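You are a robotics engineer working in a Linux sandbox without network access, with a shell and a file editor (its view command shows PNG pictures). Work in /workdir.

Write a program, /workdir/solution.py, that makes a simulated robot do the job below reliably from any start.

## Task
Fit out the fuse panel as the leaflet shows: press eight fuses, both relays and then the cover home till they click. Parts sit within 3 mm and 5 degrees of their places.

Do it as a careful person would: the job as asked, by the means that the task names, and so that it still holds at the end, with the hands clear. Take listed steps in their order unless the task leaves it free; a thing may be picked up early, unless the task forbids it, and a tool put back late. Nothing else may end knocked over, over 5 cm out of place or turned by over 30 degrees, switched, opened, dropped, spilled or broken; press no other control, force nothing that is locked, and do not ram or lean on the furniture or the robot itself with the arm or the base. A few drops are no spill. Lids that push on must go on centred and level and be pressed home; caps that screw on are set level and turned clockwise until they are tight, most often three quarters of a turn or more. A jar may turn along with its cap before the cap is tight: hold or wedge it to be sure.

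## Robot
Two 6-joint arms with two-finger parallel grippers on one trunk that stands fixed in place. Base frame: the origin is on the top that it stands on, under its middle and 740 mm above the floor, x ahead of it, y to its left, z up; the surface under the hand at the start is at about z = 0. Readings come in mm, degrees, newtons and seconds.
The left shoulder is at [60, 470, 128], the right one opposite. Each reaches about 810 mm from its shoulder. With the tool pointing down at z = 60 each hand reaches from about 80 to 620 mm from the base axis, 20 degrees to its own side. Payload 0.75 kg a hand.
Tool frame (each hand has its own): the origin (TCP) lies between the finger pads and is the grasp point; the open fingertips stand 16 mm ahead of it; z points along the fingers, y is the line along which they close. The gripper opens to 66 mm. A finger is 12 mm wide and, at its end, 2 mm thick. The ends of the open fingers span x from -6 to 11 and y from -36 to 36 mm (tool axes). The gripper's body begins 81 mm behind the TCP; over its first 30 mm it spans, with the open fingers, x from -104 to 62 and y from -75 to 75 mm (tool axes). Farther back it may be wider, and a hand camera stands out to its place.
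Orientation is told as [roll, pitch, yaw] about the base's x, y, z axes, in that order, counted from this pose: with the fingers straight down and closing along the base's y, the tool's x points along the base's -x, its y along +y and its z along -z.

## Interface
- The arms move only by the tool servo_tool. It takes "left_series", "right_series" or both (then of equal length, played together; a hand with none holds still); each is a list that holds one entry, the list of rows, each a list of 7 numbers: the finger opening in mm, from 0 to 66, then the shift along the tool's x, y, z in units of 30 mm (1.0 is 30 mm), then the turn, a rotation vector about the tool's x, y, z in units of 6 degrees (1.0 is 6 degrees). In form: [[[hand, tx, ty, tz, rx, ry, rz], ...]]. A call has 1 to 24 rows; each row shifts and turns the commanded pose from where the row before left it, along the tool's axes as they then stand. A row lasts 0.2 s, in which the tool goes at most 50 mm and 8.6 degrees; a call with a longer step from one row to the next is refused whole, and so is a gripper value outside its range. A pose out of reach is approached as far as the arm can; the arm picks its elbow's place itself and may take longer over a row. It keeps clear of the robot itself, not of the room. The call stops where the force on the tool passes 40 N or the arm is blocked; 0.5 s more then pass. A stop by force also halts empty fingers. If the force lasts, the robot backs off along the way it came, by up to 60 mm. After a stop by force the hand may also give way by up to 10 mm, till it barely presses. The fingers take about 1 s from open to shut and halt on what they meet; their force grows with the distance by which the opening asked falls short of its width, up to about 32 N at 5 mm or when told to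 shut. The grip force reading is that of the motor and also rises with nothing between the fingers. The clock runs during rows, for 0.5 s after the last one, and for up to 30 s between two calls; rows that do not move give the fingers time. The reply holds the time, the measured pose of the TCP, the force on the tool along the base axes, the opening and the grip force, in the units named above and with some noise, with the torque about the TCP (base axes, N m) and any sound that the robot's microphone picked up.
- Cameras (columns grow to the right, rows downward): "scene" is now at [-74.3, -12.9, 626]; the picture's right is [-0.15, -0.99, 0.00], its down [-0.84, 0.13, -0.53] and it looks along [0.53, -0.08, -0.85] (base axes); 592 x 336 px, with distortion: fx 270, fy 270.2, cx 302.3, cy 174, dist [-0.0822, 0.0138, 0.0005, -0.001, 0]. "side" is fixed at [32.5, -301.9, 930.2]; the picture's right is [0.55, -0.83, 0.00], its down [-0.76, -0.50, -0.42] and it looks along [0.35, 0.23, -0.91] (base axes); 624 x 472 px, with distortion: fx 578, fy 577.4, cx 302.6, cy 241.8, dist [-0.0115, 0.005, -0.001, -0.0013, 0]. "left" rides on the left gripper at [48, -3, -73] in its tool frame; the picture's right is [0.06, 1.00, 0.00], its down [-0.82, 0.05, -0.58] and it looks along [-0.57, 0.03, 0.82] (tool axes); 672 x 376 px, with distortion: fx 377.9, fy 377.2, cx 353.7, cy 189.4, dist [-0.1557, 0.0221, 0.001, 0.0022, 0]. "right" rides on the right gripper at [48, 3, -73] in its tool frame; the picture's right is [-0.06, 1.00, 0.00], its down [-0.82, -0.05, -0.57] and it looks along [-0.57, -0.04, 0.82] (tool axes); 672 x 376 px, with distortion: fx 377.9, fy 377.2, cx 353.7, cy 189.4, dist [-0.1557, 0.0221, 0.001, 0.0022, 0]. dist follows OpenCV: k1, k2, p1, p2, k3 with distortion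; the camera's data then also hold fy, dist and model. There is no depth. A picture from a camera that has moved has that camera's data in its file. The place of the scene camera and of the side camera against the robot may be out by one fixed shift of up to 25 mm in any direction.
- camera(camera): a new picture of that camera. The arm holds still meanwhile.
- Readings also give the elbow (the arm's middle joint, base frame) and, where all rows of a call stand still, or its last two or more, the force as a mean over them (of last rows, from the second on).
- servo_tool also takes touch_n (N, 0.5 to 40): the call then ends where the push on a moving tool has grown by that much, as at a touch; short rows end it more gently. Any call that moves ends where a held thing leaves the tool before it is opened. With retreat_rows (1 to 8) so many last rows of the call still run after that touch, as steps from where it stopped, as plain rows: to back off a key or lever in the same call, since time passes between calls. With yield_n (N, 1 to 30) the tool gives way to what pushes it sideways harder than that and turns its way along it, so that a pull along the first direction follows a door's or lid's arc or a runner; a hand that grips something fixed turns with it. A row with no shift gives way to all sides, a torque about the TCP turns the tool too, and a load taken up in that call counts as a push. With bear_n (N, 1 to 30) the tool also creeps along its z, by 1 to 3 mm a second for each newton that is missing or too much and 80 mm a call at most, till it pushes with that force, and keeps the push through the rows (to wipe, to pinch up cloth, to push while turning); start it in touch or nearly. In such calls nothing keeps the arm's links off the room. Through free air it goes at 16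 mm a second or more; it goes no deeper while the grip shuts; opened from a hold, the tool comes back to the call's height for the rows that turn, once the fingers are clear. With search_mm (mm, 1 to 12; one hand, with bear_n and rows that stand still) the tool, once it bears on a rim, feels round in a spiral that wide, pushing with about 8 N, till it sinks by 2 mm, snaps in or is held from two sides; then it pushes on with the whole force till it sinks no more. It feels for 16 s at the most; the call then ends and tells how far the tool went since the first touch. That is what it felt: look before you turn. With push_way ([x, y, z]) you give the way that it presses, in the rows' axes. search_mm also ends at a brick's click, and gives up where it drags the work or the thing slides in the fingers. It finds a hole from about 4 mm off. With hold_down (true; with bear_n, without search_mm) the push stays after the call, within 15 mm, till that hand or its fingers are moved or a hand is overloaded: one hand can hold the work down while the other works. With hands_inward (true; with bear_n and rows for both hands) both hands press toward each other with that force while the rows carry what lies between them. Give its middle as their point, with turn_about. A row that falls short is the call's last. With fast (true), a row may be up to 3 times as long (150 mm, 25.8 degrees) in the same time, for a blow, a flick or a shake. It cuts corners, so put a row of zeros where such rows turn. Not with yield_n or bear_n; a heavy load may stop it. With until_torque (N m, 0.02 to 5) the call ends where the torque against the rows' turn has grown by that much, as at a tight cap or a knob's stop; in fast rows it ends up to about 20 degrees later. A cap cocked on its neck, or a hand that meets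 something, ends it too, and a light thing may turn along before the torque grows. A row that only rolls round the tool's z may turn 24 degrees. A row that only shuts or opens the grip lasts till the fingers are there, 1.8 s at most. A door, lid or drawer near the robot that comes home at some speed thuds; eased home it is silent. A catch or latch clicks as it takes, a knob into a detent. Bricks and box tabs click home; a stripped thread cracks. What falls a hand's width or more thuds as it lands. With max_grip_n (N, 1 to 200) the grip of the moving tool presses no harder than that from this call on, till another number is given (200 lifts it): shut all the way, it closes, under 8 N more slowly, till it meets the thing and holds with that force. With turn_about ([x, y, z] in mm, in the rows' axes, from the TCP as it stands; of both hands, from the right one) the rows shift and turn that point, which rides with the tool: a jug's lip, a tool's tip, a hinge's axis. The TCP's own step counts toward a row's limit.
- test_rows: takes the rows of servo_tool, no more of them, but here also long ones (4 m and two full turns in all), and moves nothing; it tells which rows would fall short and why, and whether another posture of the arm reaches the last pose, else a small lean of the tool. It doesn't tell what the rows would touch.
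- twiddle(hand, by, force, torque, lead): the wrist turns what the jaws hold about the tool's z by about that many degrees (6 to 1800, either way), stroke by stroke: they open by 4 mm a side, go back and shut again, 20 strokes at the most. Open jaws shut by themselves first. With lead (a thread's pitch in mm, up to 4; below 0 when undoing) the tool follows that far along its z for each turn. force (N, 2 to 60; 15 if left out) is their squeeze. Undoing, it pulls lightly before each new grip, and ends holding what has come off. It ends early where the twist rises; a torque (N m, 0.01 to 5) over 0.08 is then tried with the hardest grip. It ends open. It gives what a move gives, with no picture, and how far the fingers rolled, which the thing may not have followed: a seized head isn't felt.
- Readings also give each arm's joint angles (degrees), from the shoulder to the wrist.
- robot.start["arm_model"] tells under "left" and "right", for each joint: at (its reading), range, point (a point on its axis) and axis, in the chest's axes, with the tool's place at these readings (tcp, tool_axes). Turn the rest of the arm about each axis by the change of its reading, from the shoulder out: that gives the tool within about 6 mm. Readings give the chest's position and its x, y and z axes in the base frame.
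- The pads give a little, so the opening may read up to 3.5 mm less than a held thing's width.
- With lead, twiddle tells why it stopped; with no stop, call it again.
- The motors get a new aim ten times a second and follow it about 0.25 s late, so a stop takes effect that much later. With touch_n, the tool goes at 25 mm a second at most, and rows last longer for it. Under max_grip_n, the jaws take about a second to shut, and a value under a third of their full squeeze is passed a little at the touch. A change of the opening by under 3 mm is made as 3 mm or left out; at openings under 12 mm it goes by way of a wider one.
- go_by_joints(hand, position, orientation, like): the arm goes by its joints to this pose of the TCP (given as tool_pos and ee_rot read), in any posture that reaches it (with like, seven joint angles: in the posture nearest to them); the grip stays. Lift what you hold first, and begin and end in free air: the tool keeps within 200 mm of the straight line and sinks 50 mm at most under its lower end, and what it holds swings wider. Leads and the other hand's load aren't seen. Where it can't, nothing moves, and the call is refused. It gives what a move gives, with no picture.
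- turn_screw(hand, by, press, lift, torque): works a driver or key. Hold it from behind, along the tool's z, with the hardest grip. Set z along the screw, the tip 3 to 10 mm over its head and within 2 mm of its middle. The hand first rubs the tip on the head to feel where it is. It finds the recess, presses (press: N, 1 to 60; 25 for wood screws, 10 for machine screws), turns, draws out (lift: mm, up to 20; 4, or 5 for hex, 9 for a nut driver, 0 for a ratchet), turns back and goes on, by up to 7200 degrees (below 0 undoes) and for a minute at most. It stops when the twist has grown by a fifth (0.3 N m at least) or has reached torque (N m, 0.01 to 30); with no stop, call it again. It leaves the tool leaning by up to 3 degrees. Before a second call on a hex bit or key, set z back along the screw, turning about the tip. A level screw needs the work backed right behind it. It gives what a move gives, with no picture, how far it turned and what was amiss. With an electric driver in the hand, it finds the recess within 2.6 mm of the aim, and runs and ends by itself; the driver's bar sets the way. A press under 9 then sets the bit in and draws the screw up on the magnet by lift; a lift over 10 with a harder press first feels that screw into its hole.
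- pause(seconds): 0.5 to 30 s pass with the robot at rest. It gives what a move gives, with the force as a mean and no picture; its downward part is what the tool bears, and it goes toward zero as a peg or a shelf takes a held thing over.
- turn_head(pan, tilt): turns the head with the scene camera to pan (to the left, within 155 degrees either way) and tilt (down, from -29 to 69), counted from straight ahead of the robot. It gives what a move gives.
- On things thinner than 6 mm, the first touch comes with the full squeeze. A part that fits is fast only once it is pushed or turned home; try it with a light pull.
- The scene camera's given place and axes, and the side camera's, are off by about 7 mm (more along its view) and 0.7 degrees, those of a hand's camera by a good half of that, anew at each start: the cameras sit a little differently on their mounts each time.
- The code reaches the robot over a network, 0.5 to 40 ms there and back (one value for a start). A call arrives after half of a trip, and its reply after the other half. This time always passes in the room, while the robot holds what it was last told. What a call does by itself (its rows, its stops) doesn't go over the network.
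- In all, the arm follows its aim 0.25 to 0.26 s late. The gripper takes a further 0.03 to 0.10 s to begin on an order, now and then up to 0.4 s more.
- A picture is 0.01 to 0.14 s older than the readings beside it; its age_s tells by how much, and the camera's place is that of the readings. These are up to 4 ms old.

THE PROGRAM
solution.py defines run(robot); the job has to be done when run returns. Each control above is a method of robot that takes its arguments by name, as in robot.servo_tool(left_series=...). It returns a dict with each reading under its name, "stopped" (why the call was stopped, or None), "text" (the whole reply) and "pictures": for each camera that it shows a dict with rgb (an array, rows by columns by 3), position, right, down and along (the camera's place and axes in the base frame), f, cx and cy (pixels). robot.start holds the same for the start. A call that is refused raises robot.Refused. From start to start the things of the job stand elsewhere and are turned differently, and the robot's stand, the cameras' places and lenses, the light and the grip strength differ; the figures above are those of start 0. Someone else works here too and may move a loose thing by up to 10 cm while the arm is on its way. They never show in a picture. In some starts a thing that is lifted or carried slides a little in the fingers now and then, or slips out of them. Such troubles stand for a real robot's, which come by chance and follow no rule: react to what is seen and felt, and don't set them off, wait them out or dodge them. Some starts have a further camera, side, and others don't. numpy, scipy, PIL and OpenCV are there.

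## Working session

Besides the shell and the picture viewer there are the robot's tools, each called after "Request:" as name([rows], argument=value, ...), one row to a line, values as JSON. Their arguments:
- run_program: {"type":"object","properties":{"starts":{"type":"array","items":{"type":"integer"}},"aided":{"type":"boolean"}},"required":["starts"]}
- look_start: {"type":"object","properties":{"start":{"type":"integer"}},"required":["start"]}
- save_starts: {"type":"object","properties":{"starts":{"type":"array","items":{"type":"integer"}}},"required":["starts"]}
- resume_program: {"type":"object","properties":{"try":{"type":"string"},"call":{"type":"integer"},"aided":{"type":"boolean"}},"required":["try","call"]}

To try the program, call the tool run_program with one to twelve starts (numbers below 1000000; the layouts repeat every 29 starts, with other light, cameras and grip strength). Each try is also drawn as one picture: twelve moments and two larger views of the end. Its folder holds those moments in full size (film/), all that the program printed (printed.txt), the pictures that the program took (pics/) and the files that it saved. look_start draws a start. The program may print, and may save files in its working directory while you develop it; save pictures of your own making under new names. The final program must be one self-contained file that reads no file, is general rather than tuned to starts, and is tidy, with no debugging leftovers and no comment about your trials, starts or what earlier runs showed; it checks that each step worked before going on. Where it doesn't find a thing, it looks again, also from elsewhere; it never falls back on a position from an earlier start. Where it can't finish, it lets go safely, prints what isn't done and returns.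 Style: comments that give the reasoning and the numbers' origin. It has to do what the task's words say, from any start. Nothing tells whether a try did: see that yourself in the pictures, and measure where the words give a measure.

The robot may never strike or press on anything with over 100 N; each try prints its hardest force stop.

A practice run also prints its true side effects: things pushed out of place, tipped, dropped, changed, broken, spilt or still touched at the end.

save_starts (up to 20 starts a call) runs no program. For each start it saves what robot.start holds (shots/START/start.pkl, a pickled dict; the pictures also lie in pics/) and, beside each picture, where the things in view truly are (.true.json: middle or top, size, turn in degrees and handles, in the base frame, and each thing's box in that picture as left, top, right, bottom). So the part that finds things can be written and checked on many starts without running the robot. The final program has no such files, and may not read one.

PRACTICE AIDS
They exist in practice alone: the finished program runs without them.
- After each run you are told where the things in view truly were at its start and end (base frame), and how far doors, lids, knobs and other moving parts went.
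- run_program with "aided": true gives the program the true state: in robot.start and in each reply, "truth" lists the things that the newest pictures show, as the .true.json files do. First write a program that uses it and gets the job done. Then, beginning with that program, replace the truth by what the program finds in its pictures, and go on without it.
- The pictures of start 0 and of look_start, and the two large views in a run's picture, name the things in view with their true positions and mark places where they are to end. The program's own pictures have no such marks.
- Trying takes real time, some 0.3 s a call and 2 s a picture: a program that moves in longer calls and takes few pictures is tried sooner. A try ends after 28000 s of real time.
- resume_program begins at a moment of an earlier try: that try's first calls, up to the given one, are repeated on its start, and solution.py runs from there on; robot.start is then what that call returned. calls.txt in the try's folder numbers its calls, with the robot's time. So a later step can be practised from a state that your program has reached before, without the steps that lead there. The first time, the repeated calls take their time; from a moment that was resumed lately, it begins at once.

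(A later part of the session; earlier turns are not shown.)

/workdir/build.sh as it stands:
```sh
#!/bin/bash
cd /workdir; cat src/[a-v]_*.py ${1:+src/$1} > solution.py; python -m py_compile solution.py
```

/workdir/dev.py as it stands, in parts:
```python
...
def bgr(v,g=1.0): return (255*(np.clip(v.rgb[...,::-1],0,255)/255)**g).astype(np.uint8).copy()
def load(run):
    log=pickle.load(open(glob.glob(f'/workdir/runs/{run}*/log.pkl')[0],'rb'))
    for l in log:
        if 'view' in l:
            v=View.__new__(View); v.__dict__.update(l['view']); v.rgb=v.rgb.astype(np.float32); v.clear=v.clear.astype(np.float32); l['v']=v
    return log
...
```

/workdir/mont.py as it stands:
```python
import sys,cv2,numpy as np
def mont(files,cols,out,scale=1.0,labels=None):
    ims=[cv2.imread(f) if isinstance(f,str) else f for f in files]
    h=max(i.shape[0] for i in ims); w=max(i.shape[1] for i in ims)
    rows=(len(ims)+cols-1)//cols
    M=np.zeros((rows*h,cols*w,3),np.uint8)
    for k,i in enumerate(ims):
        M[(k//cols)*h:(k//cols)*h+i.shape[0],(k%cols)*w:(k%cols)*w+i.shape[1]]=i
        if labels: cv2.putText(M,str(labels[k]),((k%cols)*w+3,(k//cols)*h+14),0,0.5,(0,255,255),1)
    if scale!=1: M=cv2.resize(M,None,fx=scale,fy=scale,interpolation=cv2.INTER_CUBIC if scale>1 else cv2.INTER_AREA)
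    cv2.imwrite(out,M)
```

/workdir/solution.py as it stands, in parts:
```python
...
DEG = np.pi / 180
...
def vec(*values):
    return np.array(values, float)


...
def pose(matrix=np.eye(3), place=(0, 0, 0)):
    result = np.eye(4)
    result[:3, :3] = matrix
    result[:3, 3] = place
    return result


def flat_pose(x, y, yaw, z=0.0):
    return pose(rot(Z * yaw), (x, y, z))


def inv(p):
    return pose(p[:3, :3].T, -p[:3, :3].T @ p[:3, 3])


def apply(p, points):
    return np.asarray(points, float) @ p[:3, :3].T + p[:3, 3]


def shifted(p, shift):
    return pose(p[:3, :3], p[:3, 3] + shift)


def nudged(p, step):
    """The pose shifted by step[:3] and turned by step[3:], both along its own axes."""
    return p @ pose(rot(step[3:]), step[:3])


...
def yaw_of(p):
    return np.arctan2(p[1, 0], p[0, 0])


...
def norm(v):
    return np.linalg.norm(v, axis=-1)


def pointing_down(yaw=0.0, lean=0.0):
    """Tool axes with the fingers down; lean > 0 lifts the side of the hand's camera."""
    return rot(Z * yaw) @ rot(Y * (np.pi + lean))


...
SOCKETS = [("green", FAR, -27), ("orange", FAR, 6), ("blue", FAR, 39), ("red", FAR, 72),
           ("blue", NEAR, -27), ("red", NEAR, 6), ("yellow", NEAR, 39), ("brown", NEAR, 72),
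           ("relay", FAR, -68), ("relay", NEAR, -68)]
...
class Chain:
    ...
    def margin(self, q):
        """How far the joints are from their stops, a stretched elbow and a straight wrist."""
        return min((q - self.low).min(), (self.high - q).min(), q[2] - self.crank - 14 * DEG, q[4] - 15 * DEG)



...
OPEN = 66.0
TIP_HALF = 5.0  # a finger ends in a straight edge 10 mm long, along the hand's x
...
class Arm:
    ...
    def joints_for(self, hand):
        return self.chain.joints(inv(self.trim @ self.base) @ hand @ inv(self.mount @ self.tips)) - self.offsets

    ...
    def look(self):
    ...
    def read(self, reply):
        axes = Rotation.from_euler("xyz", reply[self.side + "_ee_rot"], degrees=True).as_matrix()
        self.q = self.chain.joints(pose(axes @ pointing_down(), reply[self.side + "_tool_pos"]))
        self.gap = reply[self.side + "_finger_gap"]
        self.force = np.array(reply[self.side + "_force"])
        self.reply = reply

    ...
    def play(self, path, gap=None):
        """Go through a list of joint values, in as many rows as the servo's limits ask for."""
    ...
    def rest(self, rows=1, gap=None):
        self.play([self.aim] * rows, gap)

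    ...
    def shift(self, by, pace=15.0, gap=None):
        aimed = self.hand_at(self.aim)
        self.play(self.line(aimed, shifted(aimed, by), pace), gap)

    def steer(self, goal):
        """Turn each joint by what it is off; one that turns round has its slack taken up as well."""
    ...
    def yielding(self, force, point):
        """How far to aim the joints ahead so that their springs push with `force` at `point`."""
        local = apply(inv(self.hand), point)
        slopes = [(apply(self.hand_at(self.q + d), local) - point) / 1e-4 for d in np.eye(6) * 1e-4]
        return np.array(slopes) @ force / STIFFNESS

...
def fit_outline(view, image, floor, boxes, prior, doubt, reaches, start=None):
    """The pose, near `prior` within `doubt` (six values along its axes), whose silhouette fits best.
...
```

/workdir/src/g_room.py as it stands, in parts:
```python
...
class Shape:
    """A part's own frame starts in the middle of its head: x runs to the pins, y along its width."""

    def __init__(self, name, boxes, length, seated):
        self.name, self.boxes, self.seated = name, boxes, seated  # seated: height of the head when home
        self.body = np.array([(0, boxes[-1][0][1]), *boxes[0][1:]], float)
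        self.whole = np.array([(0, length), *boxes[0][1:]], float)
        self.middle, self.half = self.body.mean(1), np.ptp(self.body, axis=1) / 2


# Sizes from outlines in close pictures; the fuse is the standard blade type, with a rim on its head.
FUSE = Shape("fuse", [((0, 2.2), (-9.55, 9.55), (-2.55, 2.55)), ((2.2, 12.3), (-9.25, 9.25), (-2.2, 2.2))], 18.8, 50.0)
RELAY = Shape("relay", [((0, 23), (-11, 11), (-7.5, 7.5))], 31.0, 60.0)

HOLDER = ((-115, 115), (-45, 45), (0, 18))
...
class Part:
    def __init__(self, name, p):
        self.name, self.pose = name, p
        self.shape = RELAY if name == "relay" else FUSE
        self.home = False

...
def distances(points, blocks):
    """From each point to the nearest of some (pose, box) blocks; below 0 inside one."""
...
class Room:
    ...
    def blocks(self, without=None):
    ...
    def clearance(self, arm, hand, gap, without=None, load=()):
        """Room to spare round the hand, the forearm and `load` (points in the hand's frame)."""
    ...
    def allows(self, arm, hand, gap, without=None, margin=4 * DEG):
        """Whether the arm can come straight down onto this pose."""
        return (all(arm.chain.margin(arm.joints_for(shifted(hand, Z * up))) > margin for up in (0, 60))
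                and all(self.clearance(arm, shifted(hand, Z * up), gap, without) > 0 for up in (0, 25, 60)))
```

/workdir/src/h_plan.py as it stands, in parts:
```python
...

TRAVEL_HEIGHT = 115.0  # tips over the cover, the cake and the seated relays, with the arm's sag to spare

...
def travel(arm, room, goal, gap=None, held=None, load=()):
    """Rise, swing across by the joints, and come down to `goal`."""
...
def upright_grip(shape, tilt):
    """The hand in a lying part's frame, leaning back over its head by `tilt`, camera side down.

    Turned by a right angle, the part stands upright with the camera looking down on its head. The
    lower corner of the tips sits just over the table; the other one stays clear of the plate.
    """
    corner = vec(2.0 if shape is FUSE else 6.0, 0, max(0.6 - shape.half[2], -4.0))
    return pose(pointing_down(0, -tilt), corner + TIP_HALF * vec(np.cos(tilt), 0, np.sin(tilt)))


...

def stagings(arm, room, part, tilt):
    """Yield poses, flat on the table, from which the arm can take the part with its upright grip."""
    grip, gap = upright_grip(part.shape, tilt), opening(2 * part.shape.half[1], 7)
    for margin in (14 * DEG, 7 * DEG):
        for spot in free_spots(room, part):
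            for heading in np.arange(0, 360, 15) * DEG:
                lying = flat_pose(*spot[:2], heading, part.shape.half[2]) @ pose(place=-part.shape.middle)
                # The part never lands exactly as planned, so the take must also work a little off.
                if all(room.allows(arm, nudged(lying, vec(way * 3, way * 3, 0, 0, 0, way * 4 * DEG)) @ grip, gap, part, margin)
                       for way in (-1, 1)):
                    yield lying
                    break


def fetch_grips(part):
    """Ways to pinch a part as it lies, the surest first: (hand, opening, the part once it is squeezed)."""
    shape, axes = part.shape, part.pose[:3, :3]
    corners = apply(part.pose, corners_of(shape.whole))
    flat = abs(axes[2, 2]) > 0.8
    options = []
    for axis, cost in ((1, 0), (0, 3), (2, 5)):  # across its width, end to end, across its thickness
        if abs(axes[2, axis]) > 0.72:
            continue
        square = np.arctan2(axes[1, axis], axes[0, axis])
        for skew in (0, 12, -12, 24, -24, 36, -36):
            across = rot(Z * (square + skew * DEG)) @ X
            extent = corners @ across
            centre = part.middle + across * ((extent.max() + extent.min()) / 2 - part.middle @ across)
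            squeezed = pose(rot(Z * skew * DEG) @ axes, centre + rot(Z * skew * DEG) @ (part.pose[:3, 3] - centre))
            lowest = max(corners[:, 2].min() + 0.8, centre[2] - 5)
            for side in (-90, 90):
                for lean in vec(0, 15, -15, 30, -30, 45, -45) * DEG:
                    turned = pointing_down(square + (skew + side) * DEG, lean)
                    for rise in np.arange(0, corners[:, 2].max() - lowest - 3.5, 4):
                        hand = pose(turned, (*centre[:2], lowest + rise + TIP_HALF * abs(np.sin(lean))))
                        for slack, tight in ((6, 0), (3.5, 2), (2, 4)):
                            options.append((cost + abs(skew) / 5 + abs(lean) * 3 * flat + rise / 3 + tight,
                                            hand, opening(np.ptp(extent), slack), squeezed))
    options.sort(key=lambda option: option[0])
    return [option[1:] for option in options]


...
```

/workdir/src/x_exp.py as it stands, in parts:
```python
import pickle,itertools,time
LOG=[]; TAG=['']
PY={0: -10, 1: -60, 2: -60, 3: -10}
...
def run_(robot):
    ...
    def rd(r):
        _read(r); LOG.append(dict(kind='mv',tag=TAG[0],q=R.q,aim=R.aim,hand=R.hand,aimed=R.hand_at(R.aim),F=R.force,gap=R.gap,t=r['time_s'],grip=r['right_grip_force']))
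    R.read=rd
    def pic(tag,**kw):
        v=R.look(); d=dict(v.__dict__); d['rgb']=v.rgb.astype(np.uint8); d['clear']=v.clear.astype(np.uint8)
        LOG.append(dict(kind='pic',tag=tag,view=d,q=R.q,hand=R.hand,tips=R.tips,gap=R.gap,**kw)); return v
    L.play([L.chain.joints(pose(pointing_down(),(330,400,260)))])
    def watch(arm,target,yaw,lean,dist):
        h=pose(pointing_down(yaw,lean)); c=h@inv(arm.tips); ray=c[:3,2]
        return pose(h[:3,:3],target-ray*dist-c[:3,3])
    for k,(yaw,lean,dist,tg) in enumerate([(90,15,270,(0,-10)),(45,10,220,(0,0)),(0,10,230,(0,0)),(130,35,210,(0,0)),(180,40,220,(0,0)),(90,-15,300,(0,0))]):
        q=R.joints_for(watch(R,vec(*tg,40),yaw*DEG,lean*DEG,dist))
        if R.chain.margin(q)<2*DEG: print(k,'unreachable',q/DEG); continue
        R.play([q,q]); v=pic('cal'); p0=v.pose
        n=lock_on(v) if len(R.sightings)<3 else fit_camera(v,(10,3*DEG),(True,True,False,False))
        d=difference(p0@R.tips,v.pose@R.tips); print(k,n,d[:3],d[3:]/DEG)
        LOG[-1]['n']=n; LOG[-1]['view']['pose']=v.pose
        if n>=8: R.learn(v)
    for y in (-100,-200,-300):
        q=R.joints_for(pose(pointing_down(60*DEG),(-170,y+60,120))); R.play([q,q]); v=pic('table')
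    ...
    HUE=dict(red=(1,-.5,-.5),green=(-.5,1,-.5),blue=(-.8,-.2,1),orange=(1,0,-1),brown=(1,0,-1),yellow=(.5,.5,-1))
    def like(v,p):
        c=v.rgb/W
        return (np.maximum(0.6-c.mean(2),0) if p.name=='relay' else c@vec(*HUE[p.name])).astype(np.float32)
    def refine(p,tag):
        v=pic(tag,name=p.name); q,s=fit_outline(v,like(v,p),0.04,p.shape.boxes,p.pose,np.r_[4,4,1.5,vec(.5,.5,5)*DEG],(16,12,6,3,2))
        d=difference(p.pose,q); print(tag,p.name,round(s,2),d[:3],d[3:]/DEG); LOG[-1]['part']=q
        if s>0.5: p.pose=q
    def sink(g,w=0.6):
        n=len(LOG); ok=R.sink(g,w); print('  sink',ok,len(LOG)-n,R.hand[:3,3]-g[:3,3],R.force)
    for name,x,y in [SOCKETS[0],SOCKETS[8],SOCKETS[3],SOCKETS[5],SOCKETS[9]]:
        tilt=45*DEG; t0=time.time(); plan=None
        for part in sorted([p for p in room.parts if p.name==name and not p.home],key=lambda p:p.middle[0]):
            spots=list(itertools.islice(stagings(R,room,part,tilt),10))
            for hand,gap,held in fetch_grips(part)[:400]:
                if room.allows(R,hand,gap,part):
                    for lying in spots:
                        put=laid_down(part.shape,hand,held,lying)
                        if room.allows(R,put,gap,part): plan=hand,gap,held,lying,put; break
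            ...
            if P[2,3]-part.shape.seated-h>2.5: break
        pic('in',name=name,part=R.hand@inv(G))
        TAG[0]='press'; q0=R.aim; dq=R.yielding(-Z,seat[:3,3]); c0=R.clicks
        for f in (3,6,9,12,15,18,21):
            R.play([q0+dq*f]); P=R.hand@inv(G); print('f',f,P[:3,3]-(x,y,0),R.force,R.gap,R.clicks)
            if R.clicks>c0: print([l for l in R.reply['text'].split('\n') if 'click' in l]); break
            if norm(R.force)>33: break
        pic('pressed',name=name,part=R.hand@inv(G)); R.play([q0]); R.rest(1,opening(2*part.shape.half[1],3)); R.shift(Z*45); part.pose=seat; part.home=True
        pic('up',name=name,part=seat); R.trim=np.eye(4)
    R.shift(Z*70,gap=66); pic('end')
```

```bash
cd /workdir && python3 - <<'E'
s=open('src/g_room.py').read()
s=s.replace('''FUSE = Shape("fuse", [((0, 2.2), (-9.55, 9.55), (-2.55, 2.55)), ((2.2, 12.3), (-9.25, 9.25), (-2.2, 2.2))], 18.8, 50.0)
RELAY = Shape("relay", [((0, 23), (-11, 11), (-7.5, 7.5))], 31.0, 60.0)
''','''FUSE = Shape([((0, 2.2), (-9.55, 9.55), (-2.46, 2.46)), ((2.2, 12.1), (-9.27, 9.27), (-2.42, 2.42))], 18.8, 49.4)
RELAY = Shape([((0, 22), (-11, 11), (-7.12, 7.12)), ((22, 24.2), (-10.97, 10.97), (-7.5, 7.5))], 31.0, 61.3)
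RELAY_LABEL = [((0, 0), (-8.07, 8.07), (-4.63, 4.63))]
''').replace('''    def __init__(self, name, boxes, length, seated):
        self.name, self.boxes, self.seated = name, boxes, seated  # seated: height of the head when home
        self.body = np.array([(0, boxes[-1][0][1]), *boxes[0][1:]], float)
        self.whole = np.array([(0, length), *boxes[0][1:]], float)
''','''    def __init__(self, boxes, length, seated):
        self.boxes, self.seated = boxes, seated  # seated: height of the head when it is home
        self.body = np.c_[np.min(boxes, axis=(0, 2)), np.max(boxes, axis=(0, 2))]
        self.whole = np.array([(0, length), *self.body[1:]])
''')
open('src/g_room.py','w').write(s)
s=open('src/h_plan.py').read()
s=s.replace("corner = vec(2.0 if shape is FUSE else 6.0, 0, max(0.6 - shape.half[2], -4.0))","corner = vec(0.8 if shape is FUSE else 6.0, 0, max(HOVER - shape.half[2], -3.5))")
s=s.replace("corners[:, 2].min() + 0.8,","corners[:, 2].min() + HOVER,")
s=s.replace("TRAVEL_HEIGHT = 115.0","HOVER = 1.2  # tips that rub on the table drag the hand aside when they shut\nTRAVEL_HEIGHT = 115.0")
s=s.replace('''                if all(room.allows(arm, nudged(lying''','''                if takeable(arm, room, part, lying, grip, gap, margin) and all(room.allows(arm, nudged(lying''')
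s=s.replace('''def stagings(''','''def takeable(arm, room, part, lying, grip, gap, margin):
    """Whether the hand fits there, with nothing between its low camera and the part's head."""
    if not room.allows(arm, lying @ grip, gap, part, margin):
        return False
    sight = np.linspace((lying @ grip @ inv(arm.tips))[:3, 3], lying[:3, 3], 15)
    return distances(sight, room.blocks(part)).min() > 13


def stagings(''')
s+='''

def vantages(arm, room, target, distance):
    """Hand poses in reach, well over the table, from which the camera looks straight at a point."""
    for lean in vec(35, 22, 48, 8, -6) * DEG:  # at 35 degrees the camera looks straight down
        for yaw in np.arange(0, 360, 15) * DEG:
            camera = pose(pointing_down(yaw, lean)) @ inv(arm.tips)
            hand = pose(pointing_down(yaw, lean), target - camera[:3, 2] * distance - camera[:3, 3])
            if arm.chain.margin(arm.joints_for(hand)) > 5 * DEG and room.clearance(arm, hand, OPEN) > 12:
                yield hand


def watch(arm, room, target, distance, unlike=()):
    """Take a picture of a point, as steeply as may be and not from where the views `unlike` were taken."""
    def cost(hand):
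        sight = (hand @ inv(arm.tips))[:3, 2]
        likeness = max([0.85] + [sight @ (target - view.pose[:3, 3]) / norm(target - view.pose[:3, 3]) for view in unlike])
        return 5 * sight[2] + 25 * likeness + 0.3 * np.abs(arm.joints_for(hand) - arm.q).max()

    for reach in (distance, 1.4 * distance):
        for hand in sorted(vantages(arm, room, target, reach), key=cost)[:1]:
            travel(arm, room, hand, OPEN)
            arm.rest()
            return arm.look()
    return None
'''
open('src/h_plan.py','w').write(s)
s=open('src/x_exp.py').read()
s=s.replace('''    def like(v,p):
        c=v.rgb/W
        return (np.maximum(0.6-c.mean(2),0) if p.name=='relay' else c@vec(*HUE[p.name])).astype(np.float32)
''','''    def like(v,p,tag):
        c=(v.rgb/W).astype(np.float32)
        if p.name!='relay': return [(v,c@np.float32(HUE[p.name]),0.04,FUSE.boxes)]
        return [(v,1.1-c.mean(2),0.05,RELAY.boxes)]+[(v,c.mean(2),0.05,RELAY_LABEL)]*(tag not in('over','put'))
''').replace("q,s=fit_outline(v,like(v,p),0.04,p.shape.boxes,p.pose,np.r_[4,4,1.5,vec(.5,.5,5)*DEG],(16,12,6,3,2))","q,s=fit_outline(like(v,p,tag),p.pose,np.r_[4,4,1.5,vec(.5,.5,5)*DEG],(16,12,6,3,2)); s=max(s)")
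s=s.replace("        if s>0.5: p.pose=q","        if s>0.5: p.pose=q\n        if tag in('over','put','t22'): p.pose=flat_pose(*apply(p.pose,(0,0,0))[:2],yaw_of(p.pose),p.shape.half[2])")
s=s.replace("        _read(r); LOG","        _read(r); ex=[l for l in r['text'].split('\\n') if not l.startswith(('time_s','left','right','chest','head'))]\n        if ex: print('TEXT',ex,[k for k in r if not k.startswith(('time_s','left','right','chest','head'))])\n        LOG")
s=s.replace("[SOCKETS[0],SOCKETS[8],SOCKETS[3],SOCKETS[5],SOCKETS[9]]","[SOCKETS[0],SOCKETS[8],SOCKETS[5]]")
s=s.replace('''        pic('up',name=name,part=seat); R.trim=np.eye(4)
''','''        refine(part,'up'); part.pose=seat; TAG[0]='poke'
        g=pose(g[:3,:3],vec(x,y,part.shape.seated)+g[:3,0]*TIP_HALF); R.rest(1,0); print('gap',R.gap); sink(shifted(g,Z*4)); R.steer(shifted(g,Z*1.5))
        q0=R.aim; dq=R.yielding(-Z,seat[:3,3]); c0=R.clicks
        for f in (3,6,9,12,15,18,21,24):
            R.play([q0+dq*f]); print('poke',f,R.hand[:3,3]-g[:3,3],R.force,R.clicks)
            if R.clicks>c0 or norm(R.force)>33: break
        R.play([q0]); R.shift(Z*45); R.rest(1,40); refine(part,'up'); part.pose=seat; R.trim=np.eye(4)
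''')
s=s.replace('''    for name,x,y in [''','''    _look=R.look
    def lk():
        R.look=_look; v=pic('survey'); R.look=lk; return v
    R.look=lk
    for x,y in [(-170,-290),(-20,-290),(120,-290),(250,-290),(120,-110),(-20,-110),(-170,-110),(-170,70),(-20,70),(120,70),(100,230),(-80,230)]:
        v=watch(R,room,vec(x,y,0),300); print('survey',x,y,None if v is None else (v.pose[:3,3].round(),v.pose[:3,2]))
    R.look=_look
    for name,x,y in [''')
open('src/x_exp.py','w').write(s)
E
./build.sh x_exp.py && python3 -m py_compile solution.py
```

```text
(no output)
```

Request:
run_program(starts=[2], aided=true)

```text
start 2: the program crashed; ended at 27 s after 21 calls; force stops 0; side effects: none; picture: runs/010_start2/film.png
truly, at the start (base frame, mm): red blade fuse middle [453.0, -386.0, 3.0], turned -159.0 degrees; blue blade fuse middle [179.0, -230.0, 3.0], turned 2.0 degrees; orange blade fuse middle [481.0, -15.0, 3.0], turned -98.0 degrees; green blade fuse middle [505.0, -215.0, 3.0], turned -141.0 degrees; brown blade fuse middle [406.0, -385.0, 3.0], turned 39.0 degrees; yellow blade fuse middle [235.0, -49.0, 3.0], turned -126.0 degrees; red blade fuse middle [182.0, -114.0, 3.0], turned 172.0 degrees; blue blade fuse middle [490.0, -165.0, 3.0], turned -169.0 degrees; relay middle [480.0, -109.0, 8.0], turned -129.0 degrees; relay middle [124.0, -68.0, 8.0], turned 63.0 degrees; clear panel cover middle [277.0, 150.0, 28.0], turned -1.0 degrees; purple blade fuse middle [335.0, -239.0, 18.0], turned -90.0 degrees; white blade fuse middle [263.0, -281.0, 18.0], turned -90.0 degrees; fuse holder middle [355.0, -260.0, 9.0], turned -90.0 degrees; brass crank nut middle [410.0, 290.0, 16.0], turned -90.0 degrees; leaflet middle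 [629.0, -60.0, 133.0], turned -90.0 degrees
truly, at the end (base frame, mm): red blade fuse middle [453.0, -386.0, 3.0], turned -159.0 degrees; blue blade fuse middle [179.0, -230.0, 3.0], turned 2.0 degrees; orange blade fuse middle [481.0, -15.0, 3.0], turned -98.0 degrees; green blade fuse middle [505.0, -215.0, 3.0], turned -141.0 degrees; brown blade fuse middle [406.0, -385.0, 3.0], turned 39.0 degrees; yellow blade fuse middle [235.0, -49.0, 3.0], turned -126.0 degrees; red blade fuse middle [182.0, -114.0, 3.0], turned 172.0 degrees; blue blade fuse middle [490.0, -165.0, 3.0], turned -169.0 degrees; relay middle [480.0, -109.0, 8.0], turned -129.0 degrees; relay middle [124.0, -68.0, 8.0], turned 63.0 degrees; clear panel cover middle [277.0, 150.0, 28.0], turned -1.0 degrees; white blade fuse middle [263.0, -281.0, 18.0], turned -90.0 degrees; purple blade fuse middle [335.0, -239.0, 18.0], turned -90.0 degrees; fuse holder middle [355.0, -260.0, 9.0], turned -90.0 degrees; mill paddle middle [325.0, 325.0, 62.0], turned -90.0 degrees; bearing sleeve middle [410.0, 360.0, 32.0], turned -90.0 degrees
['red', 'blue', 'orange', 'green', 'brown', 'yellow', 'red', 'blue', 'relay', 'relay']
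0 20 [-17.07  -0.18  -0.63] [1.85 1.62 1.32]
1 13 [-3.58 -0.69 -1.07] [ 0.01  0.24 -0.2 ]
2 9 [-0.17 -0.42 -0.33] [ 0.21  0.07 -0.01]
3 13 [ 0.74 -1.12  0.14] [-0.29  0.06 -0.15]
4 8 [ 0.4  -0.45  0.2 ] [-0.1   0.57 -0.09]
5 20 [ 0.38 -1.62  1.18] [-0.64 -0.12 -0.15]
tips True [ 7.63 -3.75 -4.78  0.    0.    0.  ] [168. 158. 146.]
Traceback (most recent call last):
  File "solution.py", line 843, in run
    try: run_(robot)
         ~~~~^^^^^^^
  File "solution.py", line 899, in run_
    v=watch(R,room,vec(x,y,0),300); print('survey',x,y,None if v is None else (v.pose[:3,3].round(),v.pose[:3,2]))
TypeError: run_.<locals>.watch() missing 1 required positional argument: 'dist'
```

```bash
cd /workdir && sed -i 's/def watch(arm,target/def watch0(arm,target/; s/R.joints_for(watch(R,vec/R.joints_for(watch0(R,vec/' src/x_exp.py && sed -i "s/^LOG=\[\]; TAG=\[''\]/LOG=[]; TAG=['']\nimport builtins; OUT=open('out.txt','w',buffering=1)\ndef print(*a): builtins.print(*a,file=OUT)/" src/x_exp.py && ./build.sh x_exp.py && python3 -m py_compile solution.py
```

```text
(no output)
```

Request:
run_program(starts=[2], aided=true)

```text
start 2: the program ran to its end; ended at 298 s after 290 calls; force stops 0; side effects: none; picture: runs/011_start2/film.png
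truly, at the start (base frame, mm): red blade fuse middle [453.0, -386.0, 3.0], turned -159.0 degrees; blue blade fuse middle [179.0, -230.0, 3.0], turned 2.0 degrees; orange blade fuse middle [481.0, -15.0, 3.0], turned -98.0 degrees; green blade fuse middle [505.0, -215.0, 3.0], turned -141.0 degrees; brown blade fuse middle [406.0, -385.0, 3.0], turned 39.0 degrees; yellow blade fuse middle [235.0, -49.0, 3.0], turned -126.0 degrees; red blade fuse middle [182.0, -114.0, 3.0], turned 172.0 degrees; blue blade fuse middle [490.0, -165.0, 3.0], turned -169.0 degrees; relay middle [480.0, -109.0, 8.0], turned -129.0 degrees; relay middle [124.0, -68.0, 8.0], turned 63.0 degrees; clear panel cover middle [277.0, 150.0, 28.0], turned -1.0 degrees; purple blade fuse middle [335.0, -239.0, 18.0], turned -90.0 degrees; white blade fuse middle [263.0, -281.0, 18.0], turned -90.0 degrees; fuse holder middle [355.0, -260.0, 9.0], turned -90.0 degrees; brass crank nut middle [410.0, 290.0, 16.0], turned -90.0 degrees; leaflet middle [629.0, -60.0, 133.0], turned -90.0 degrees
truly, at the end (base frame, mm): red blade fuse middle [453.0, -386.0, 3.0], turned -159.0 degrees; blue blade fuse middle [179.0, -230.0, 3.0], turned 2.0 degrees; orange blade fuse middle [481.0, -15.0, 3.0], turned -98.0 degrees; green blade fuse middle [385.0, -87.0, 40.0], turned 90.0 degrees; brown blade fuse middle [406.0, -385.0, 3.0], turned 39.0 degrees; yellow blade fuse middle [235.0, -49.0, 3.0], turned -126.0 degrees; red blade fuse middle [338.0, -54.0, 40.0], turned 90.0 degrees; blue blade fuse middle [490.0, -165.0, 3.0], turned -169.0 degrees; relay middle [480.0, -109.0, 8.0], turned -129.0 degrees; relay middle [385.0, -128.0, 46.0], turned 90.0 degrees; clear panel cover middle [277.0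, 150.0, 28.0], turned -1.0 degrees; mill paddle middle [325.0, 325.0, 62.0], turned -90.0 degrees; purple blade fuse middle [335.0, -239.0, 18.0], turned -90.0 degrees; bearing sleeve middle [410.0, 360.0, 32.0], turned -90.0 degrees; food mill bowl middle [377.0, 565.0, 66.0], turned -90.0 degrees; fuse holder middle [355.0, -260.0, 9.0], turned -90.0 degrees
```

```bash
cd /workdir && sed -n '9,$p' runs/011_start2/out.txt | cut -c1-220
```

```text
survey -170 -290 (array([-180., -295.,  295.]), array([ 0.02,  0.  , -1.  ]))
survey -20 -290 (array([ -31., -296.,  296.]), array([ 0.02, -0.  , -1.  ]))
survey 120 -290 (array([ 109., -297.,  291.]), array([ 0.01,  0.01, -1.  ]))
survey 250 -290 (array([ 242., -299.,  291.]), array([ 0.  ,  0.02, -1.  ]))
survey 120 -110 (array([ 122., -115.,  282.]), array([-0.02,  0.01, -1.  ]))
survey -20 -110 (array([ -19., -117.,  289.]), array([-0.01,  0.02, -1.  ]))
survey -170 -110 (array([-105., -134.,  287.]), array([-0.21,  0.07, -0.97]))
survey -170 70 (array([-82., -36., 260.]), array([-0.31,  0.33, -0.89]))
survey -20 70 (array([-21.,  61., 290.]), array([-0.  ,  0.02, -1.  ]))
survey 120 70 (array([ 57.,  64., 268.]), array([ 0.2 ,  0.  , -0.98]))
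survey 100 230 (array([-49.,   1., 302.]), array([ 0.35,  0.53, -0.77]))
survey -80 230 (array([-51., 169., 283.]), array([-0.1 ,  0.19, -0.98]))
===== green [ 147.89 -149.1     2.46] plan True 0.46668004989624023
stage [-128.43  -35.84    2.46] 105.0 31.100000000000005
over green 0.89 [ 2.14 -1.75 -0.17] [-0.04  0.03  0.14]
  sink True 3 [-0.3   0.62 -0.75] [10.3  5.3  3.5]
gap 17.9
  sink True 2 [-0.25 -1.02 -1.05] [1.7 3.  1.1]
put green 0.75 [-0.02  0.55 -0.54] [-0.04 -0.08 -0.29]
t22 green 0.93 [ 0.16 -0.36 -1.28] [-0.02  0.05 -0.44]
  sink True 3 [-0.45 -0.18  0.09] [1.3 0.9 2.6]
t0 green 0.91 [-0.47  0.13 -0.81] [-0.18  0.11  0.38]
gap 17.9
tlift green 0.93 [0.53 0.06 1.05] [-0.02 -0.07  0.18]
G [ 4.21 -0.09  2.12]
  sink True 1 [ 0.3  -0.29  0.43] [-3.3 -7.   0.9]
fix 3 [-0.44  0.54  0.25] [ 0.14 -0.05 -0.26]
  sink True 3 [-0.36 -0.06 -0.17] [-0.3  0.2  2.5]
fix 2 [0.44 0.18 0.02] [-0.23  0.02  0.24]
9.4 [ 0.05 -0.23 57.62] [-0.18 -0.04 -0.42] [-0.9 -0.8  3.5] 0
7.4 [ 0.43 -0.07 56.84] [-0.18 -0.14 -0.31] [-1.2 -0.6  3. ] 0
5.4 [ 0.43  0.21 56.24] [-0.11 -0.14 -0.44] [-0.8 -0.6  4.2] 0
3.4 [ 0.62  0.84 54.57] [-0.03 -0.24 -0.46] [-1.9 -1.   7.3] 0
1.4 [ 1.38  0.79 54.28] [ 0.11 -0.63 -0.2 ] [-1.9 -0.7 10.6] 0
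f 3 [ 1.48  0.66 53.5 ] [ 0.9 -0.6 11. ] 17.9 0
f 6 [ 1.67  0.47 52.02] [-1.6  0.8 14.3] 17.9 0
TEXT ['heard: snap'] ['stopped', 'text', 'heard', 'truth', 'pictures']
f 9 [ 1.48 -0.36 48.78] [-0.5 -1.  17.2] 17.9 0
f 12 [ 1.37 -0.3  48.71] [-3.  -3.8 23.3] 17.9 0
f 15 [ 1.37 -0.28 48.65] [-2.5 -3.4 26.7] 17.9 0
f 18 [ 1.38 -0.29 48.59] [-2.9 -5.3 32.4] 17.9 0
f 21 [ 1.38 -0.29 48.49] [-2.9 -8.  33. ] 17.9 0
up green 0.99 [-2.31  0.31 -0.23] [ 0.04 -0.97 -1.03]
gap 0.0
  sink True 5 [-0.15 -0.26 -1.08] [-0.6  0.   3.2]
poke 3 [ 0.76 -0.55  1.28] [-2.  -4.1  7.3] 0
poke 6 [ 1.67 -0.36  0.86] [-0.5  0.3 10.9] 0
poke 9 [ 1.96 -0.14  0.76] [-0.4 -0.5 16.1] 0
poke 12 [ 2.89 -0.86  0.53] [-2.  -4.4 18.6] 0
poke 15 [ 3.2  -0.86  0.46] [-1.5 -2.7 24.6] 0
poke 18 [ 3.08 -0.26  0.35] [-1.1 -5.1 28. ] 0
poke 21 [ 4.5  -0.9  -0.88] [ 4.3  2.1 30. ] 0
poke 24 [ 5.19 -0.93 -1.17] [-1.2 -5.1 36.1] 0
up green 0.97 [-1.96  0.47  0.14] [ 0.28 -0.39 -0.04]
===== relay [-227.97   -6.24    7.5 ] plan True 0.55010986328125
stage [-126.87  -41.69    7.5 ] 105.0 34.0
over relay 1.0 [-0.9   1.5   1.23] [0.12 0.45 0.44]
  sink True 6 [-0.27  0.15 -0.44] [-0.4  0.5  3. ]
gap 21.4
  sink True 2 [-0.44 -0.15  0.17] [1.  1.1 4.2]
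put relay 1.0 [-0.64  0.27  2.31] [ 0.09 -0.08  0.27]
t22 relay 1.0 [-2.95 -0.64 -0.74] [-0.07  0.03  0.06]
  sink True 3 [ 0.14 -0.57 -0.62] [-2.  -1.9  2.4]
t0 relay 1.0 [ 0.04  0.27 -0.42] [-0.1   0.08 -0.04]
gap 21.4
tlift relay 1.0 [ 0.62 -0.08  0.12] [ 0.17 -0.13 -0.35]
G [ 8.29  0.12 -0.29]
  sink True 4 [-0.14 -0.53 -1.1 ] [-2.4 -6.9  0.6]
fix 3 [-0.43  1.    0.52] [-0.2  -0.    0.05]
  sink True 3 [ 0.39 -0.51 -0.88] [-0.9 -1.1  3.2]
fix 3 [ 0.2  -0.11 -0.23] [ 0.   -0.01  0.02]
9.7 [-0.05 -0.44 71.41] [-0.15 -0.05 -0.42] [0.  0.1 3.3] 0
7.7 [ 0.14  0.1  69.24] [-0.29 -0.15 -0.45] [-0.2 -1.2  3.9] 0
5.7 [ 0.31  1.18 67.91] [-0.15 -0.14 -0.2 ] [0.7 0.7 3. ] 0
3.7 [ 0.27  1.2  66.11] [-0.15 -0.23  0.12] [0.2 3.7 7.2] 0
1.7 [ 0.13  1.08 65.05] [ 0.07 -0.42  0.24] [-2.1  1.1  9. ] 0
-0.3 [-0.12  0.92 64.61] [ 0.58 -0.72  0.16] [-3.3 -0.1 13.7] 0
f 3 [-0.14  0.82 64.44] [-3.5  0.5 17.1] 21.4 0
f 6 [-0.24  0.72 64.27] [-3.4 -3.9 19.9] 21.4 0
f 9 [-0.33  0.52 63.88] [-4.3 -6.3 22.3] 21.4 0
TEXT ['heard: snap'] ['stopped', 'text', 'heard', 'truth', 'pictures']
f 12 [ 0.08  0.05 62.14] [-3.4 -1.8 25.4] 21.4 0
f 15 [ 0.07  0.07 62.04] [-3.4 -1.6 31.6] 21.4 0
f 18 [ 0.16  0.09 61.96] [-5.  -3.3 37.2] 21.4 0
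up relay 1.0 [-2.99  0.73  0.5 ] [ 1.24 -1.71  3.8 ]
gap 0.0
  sink True 7 [ 0.09  0.01 -0.18] [ 2.7  5.5 -1.6]
poke 3 [-1.1   0.35  1.85] [ 0.1 -2.2  4.8] 0
poke 6 [-1.    0.79  1.58] [-0.8  2.   9.5] 0
poke 9 [-0.99  0.89  1.37] [ 0.1  2.1 15.2] 0
poke 12 [-0.79  0.95  1.29] [ 0.5  2.5 17.3] 0
poke 15 [-0.48  0.38  1.07] [-1.8 -3.2 22.1] 0
poke 18 [-0.38  0.32  1.1 ] [-0.9 -2.6 25. ] 0
poke 21 [-0.37  0.2   0.91] [-1.7 -2.6 30.9] 0
poke 24 [-0.27  0.2   0.91] [-1.5 -3.9 35.7] 0
up relay 0.82 [-6.71  0.33  1.44] [ 0.12 -1.08  2.95]
===== red [-172.53  -47.38    2.46] plan True 0.48209071159362793
stage [-128.43  -35.84    2.46] 105.0 31.099999999999994
over red 0.89 [ 1.12  0.73 -0.3 ] [ 0.04  0.06 -0.09]
  sink True 3 [ 0.11  0.33 -0.53] [-1.  -2.6  1.5]
gap 17.9
  sink True 2 [-1.44  0.31  0.37] [0.3 0.5 2.8]
put red 0.9 [0.63 1.38 0.87] [ 0.06  0.1  -0.79]
t22 red 0.92 [ 0.31 -0.19 -1.33] [ 0.03  0.04 -0.35]
  sink True 3 [-0.04  0.08 -0.92] [1.1 1.3 2.8]
t0 red 0.92 [ 0.02 -0.01 -0.84] [-0.17 -0.17  0.  ]
gap 17.9
tlift red 1.0 [1.16 0.17 0.22] [-0.03  0.02 -0.57]
G [ 3.26 -0.12  1.95]
  sink True 2 [-0.52  0.15 -0.45] [0.1 0.6 3. ]
fix 10 [-0.25  0.48  0.19] [ 0.09 -0.06 -0.  ]
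  sink True 2 [-0.09  0.58  0.48] [-0.3  2.7  2.6]
fix 10 [-0.17 -0.1   0.22] [ 0.31 -0.01 -0.06]
9.4 [ 0.15  0.42 59.29] [-0.04  0.2   0.22] [-1.2  1.2  3.6] 0
7.4 [-0.06  0.05 57.67] [0.11 0.2  0.17] [0.1 1.4 3.5] 0
5.4 [-0.37 -0.58 55.38] [0.19 0.11 0.16] [-0.3  1.   4.2] 0
3.4 [-0.39  0.21 53.54] [ 0.12 -0.09  0.3 ] [-4.5 -6.5  5.6] 0
1.4 [-0.33  1.31 53.77] [ 0.5  -0.48  0.36] [-2.7 -2.2  9.2] 0
f 3 [-0.25  1.32 53.56] [-4.5 -1.  14.5] 17.9 0
f 6 [ 0.45  1.1  50.19] [-3.5 -2.4 15.2] 17.9 0
TEXT ['heard: snap'] ['stopped', 'text', 'heard', 'truth', 'pictures']
f 9 [ 0.56  0.11 47.64] [-1.  -0.4 17.2] 17.9 0
f 12 [ 0.65  0.14 47.63] [-3.   0.5 22.6] 17.9 0
f 15 [ 0.66  0.15 47.49] [-3.6 -7.1 25.9] 17.9 0
f 18 [ 0.66  0.18 47.28] [-3.7 -2.9 31.1] 17.9 0
f 21 [ 0.66  0.18 47.28] [-4.6 -3.6 36.7] 17.9 0
up red 0.95 [-1.51 -0.21  0.13] [ 0.13 -0.91 -0.08]
gap 0.0
  sink True 5 [ 0.08 -0.5  -1.02] [-1.2 -3.4  3. ]
poke 3 [ 0.67 -0.23  0.53] [-2.  -6.8  6. ] 0
poke 6 [ 0.88 -0.25  0.44] [-1.4 -5.6 11.6] 0
poke 9 [ 1.   -0.21  0.24] [-3.  -3.  15.8] 0
poke 12 [1.48 0.38 0.06] [-3.4 -3.6 20.5] 0
poke 15 [2.47 1.71 0.17] [-0.6 -2.6 23.1] 0
poke 18 [2.58 1.49 0.08] [-0.9 -5.3 27.1] 0
poke 21 [2.88 1.45 0.01] [ -3.1 -10.1  31.7] 0
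up red 0.95 [-1.68 -0.38  0.15] [-0.06 -1.22 -0.31]
```

```bash
cd /workdir && git add -A src dev.py >/dev/null && git commit -qm "insertion works" && cat > t.py <<'E'
from dev import *
log=load('011')
S=[l['v'] for l in log if l['kind']=='pic' and l['tag']=='survey']
mont([bgr(v,0.9) for v in S],3,'v/a.png',0.78)
E
python3 t.py
```

```text
[24.47  7.12  8.07  4.64] 0.11069455959908553
[24.52  7.12  8.07  4.64] 0.1154306765671792
[24.51  7.12  8.07  4.64] 0.11668457214691538
over [1.] [-0.84  0.07  0.52] [0.09 1.63 0.12]
put [1.] [-0.86  0.07  2.34] [0.21 1.46 0.06]
over [0.95] [-1.32  0.06  0.68] [ 0.04  0.19 -0.09]
put [0.81] [-3.13  0.35  2.52] [ 0.16  0.49 -0.24]
t22 [0.94 1.  ] [-0.25 -0.   -0.72] [-0.16 -0.63 -0.19]
t0 [0.92 1.  ] [ 0.02 -0.01  0.2 ] [-0.38 -0.91 -1.05]
tlift [0.99 1.  ] [-0.4  -0.02 -0.38] [ 0.01 -1.99 -0.83]
[24.51  7.12  8.07  4.64] 0.11554850878896074bash: git: command not found
```

View /workdir/v/a.png

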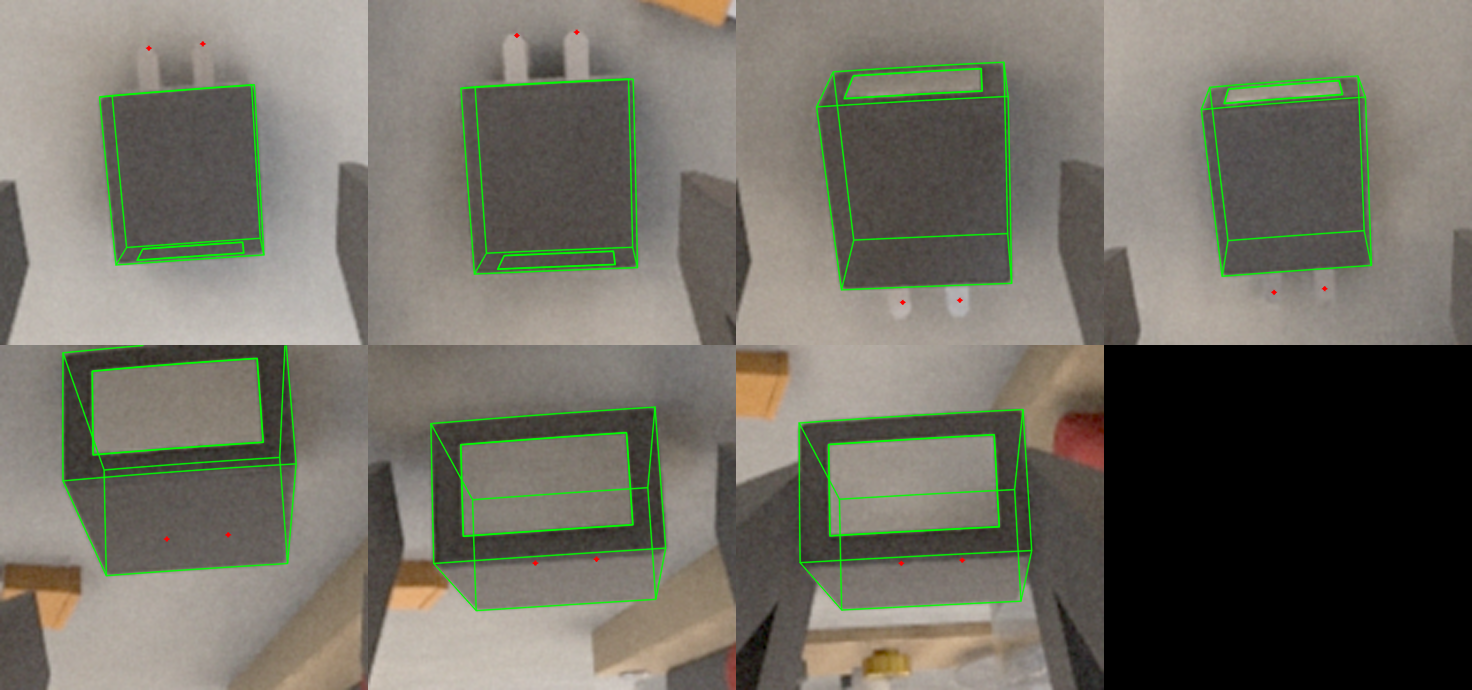

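```bash
cd /workdir && mkdir -p bak && cp -r src bak/src_011; cat > t.py <<'E'
from dev import *
log=load('011')
S=[l['v'] for l in log if l['kind']=='pic' and l['tag']=='survey']
mont([bgr(v,0.9) for v in S],3,'v/a.png',0.78)
E
rm v/a.png; python3 t.py
```

```text
(no output)
```

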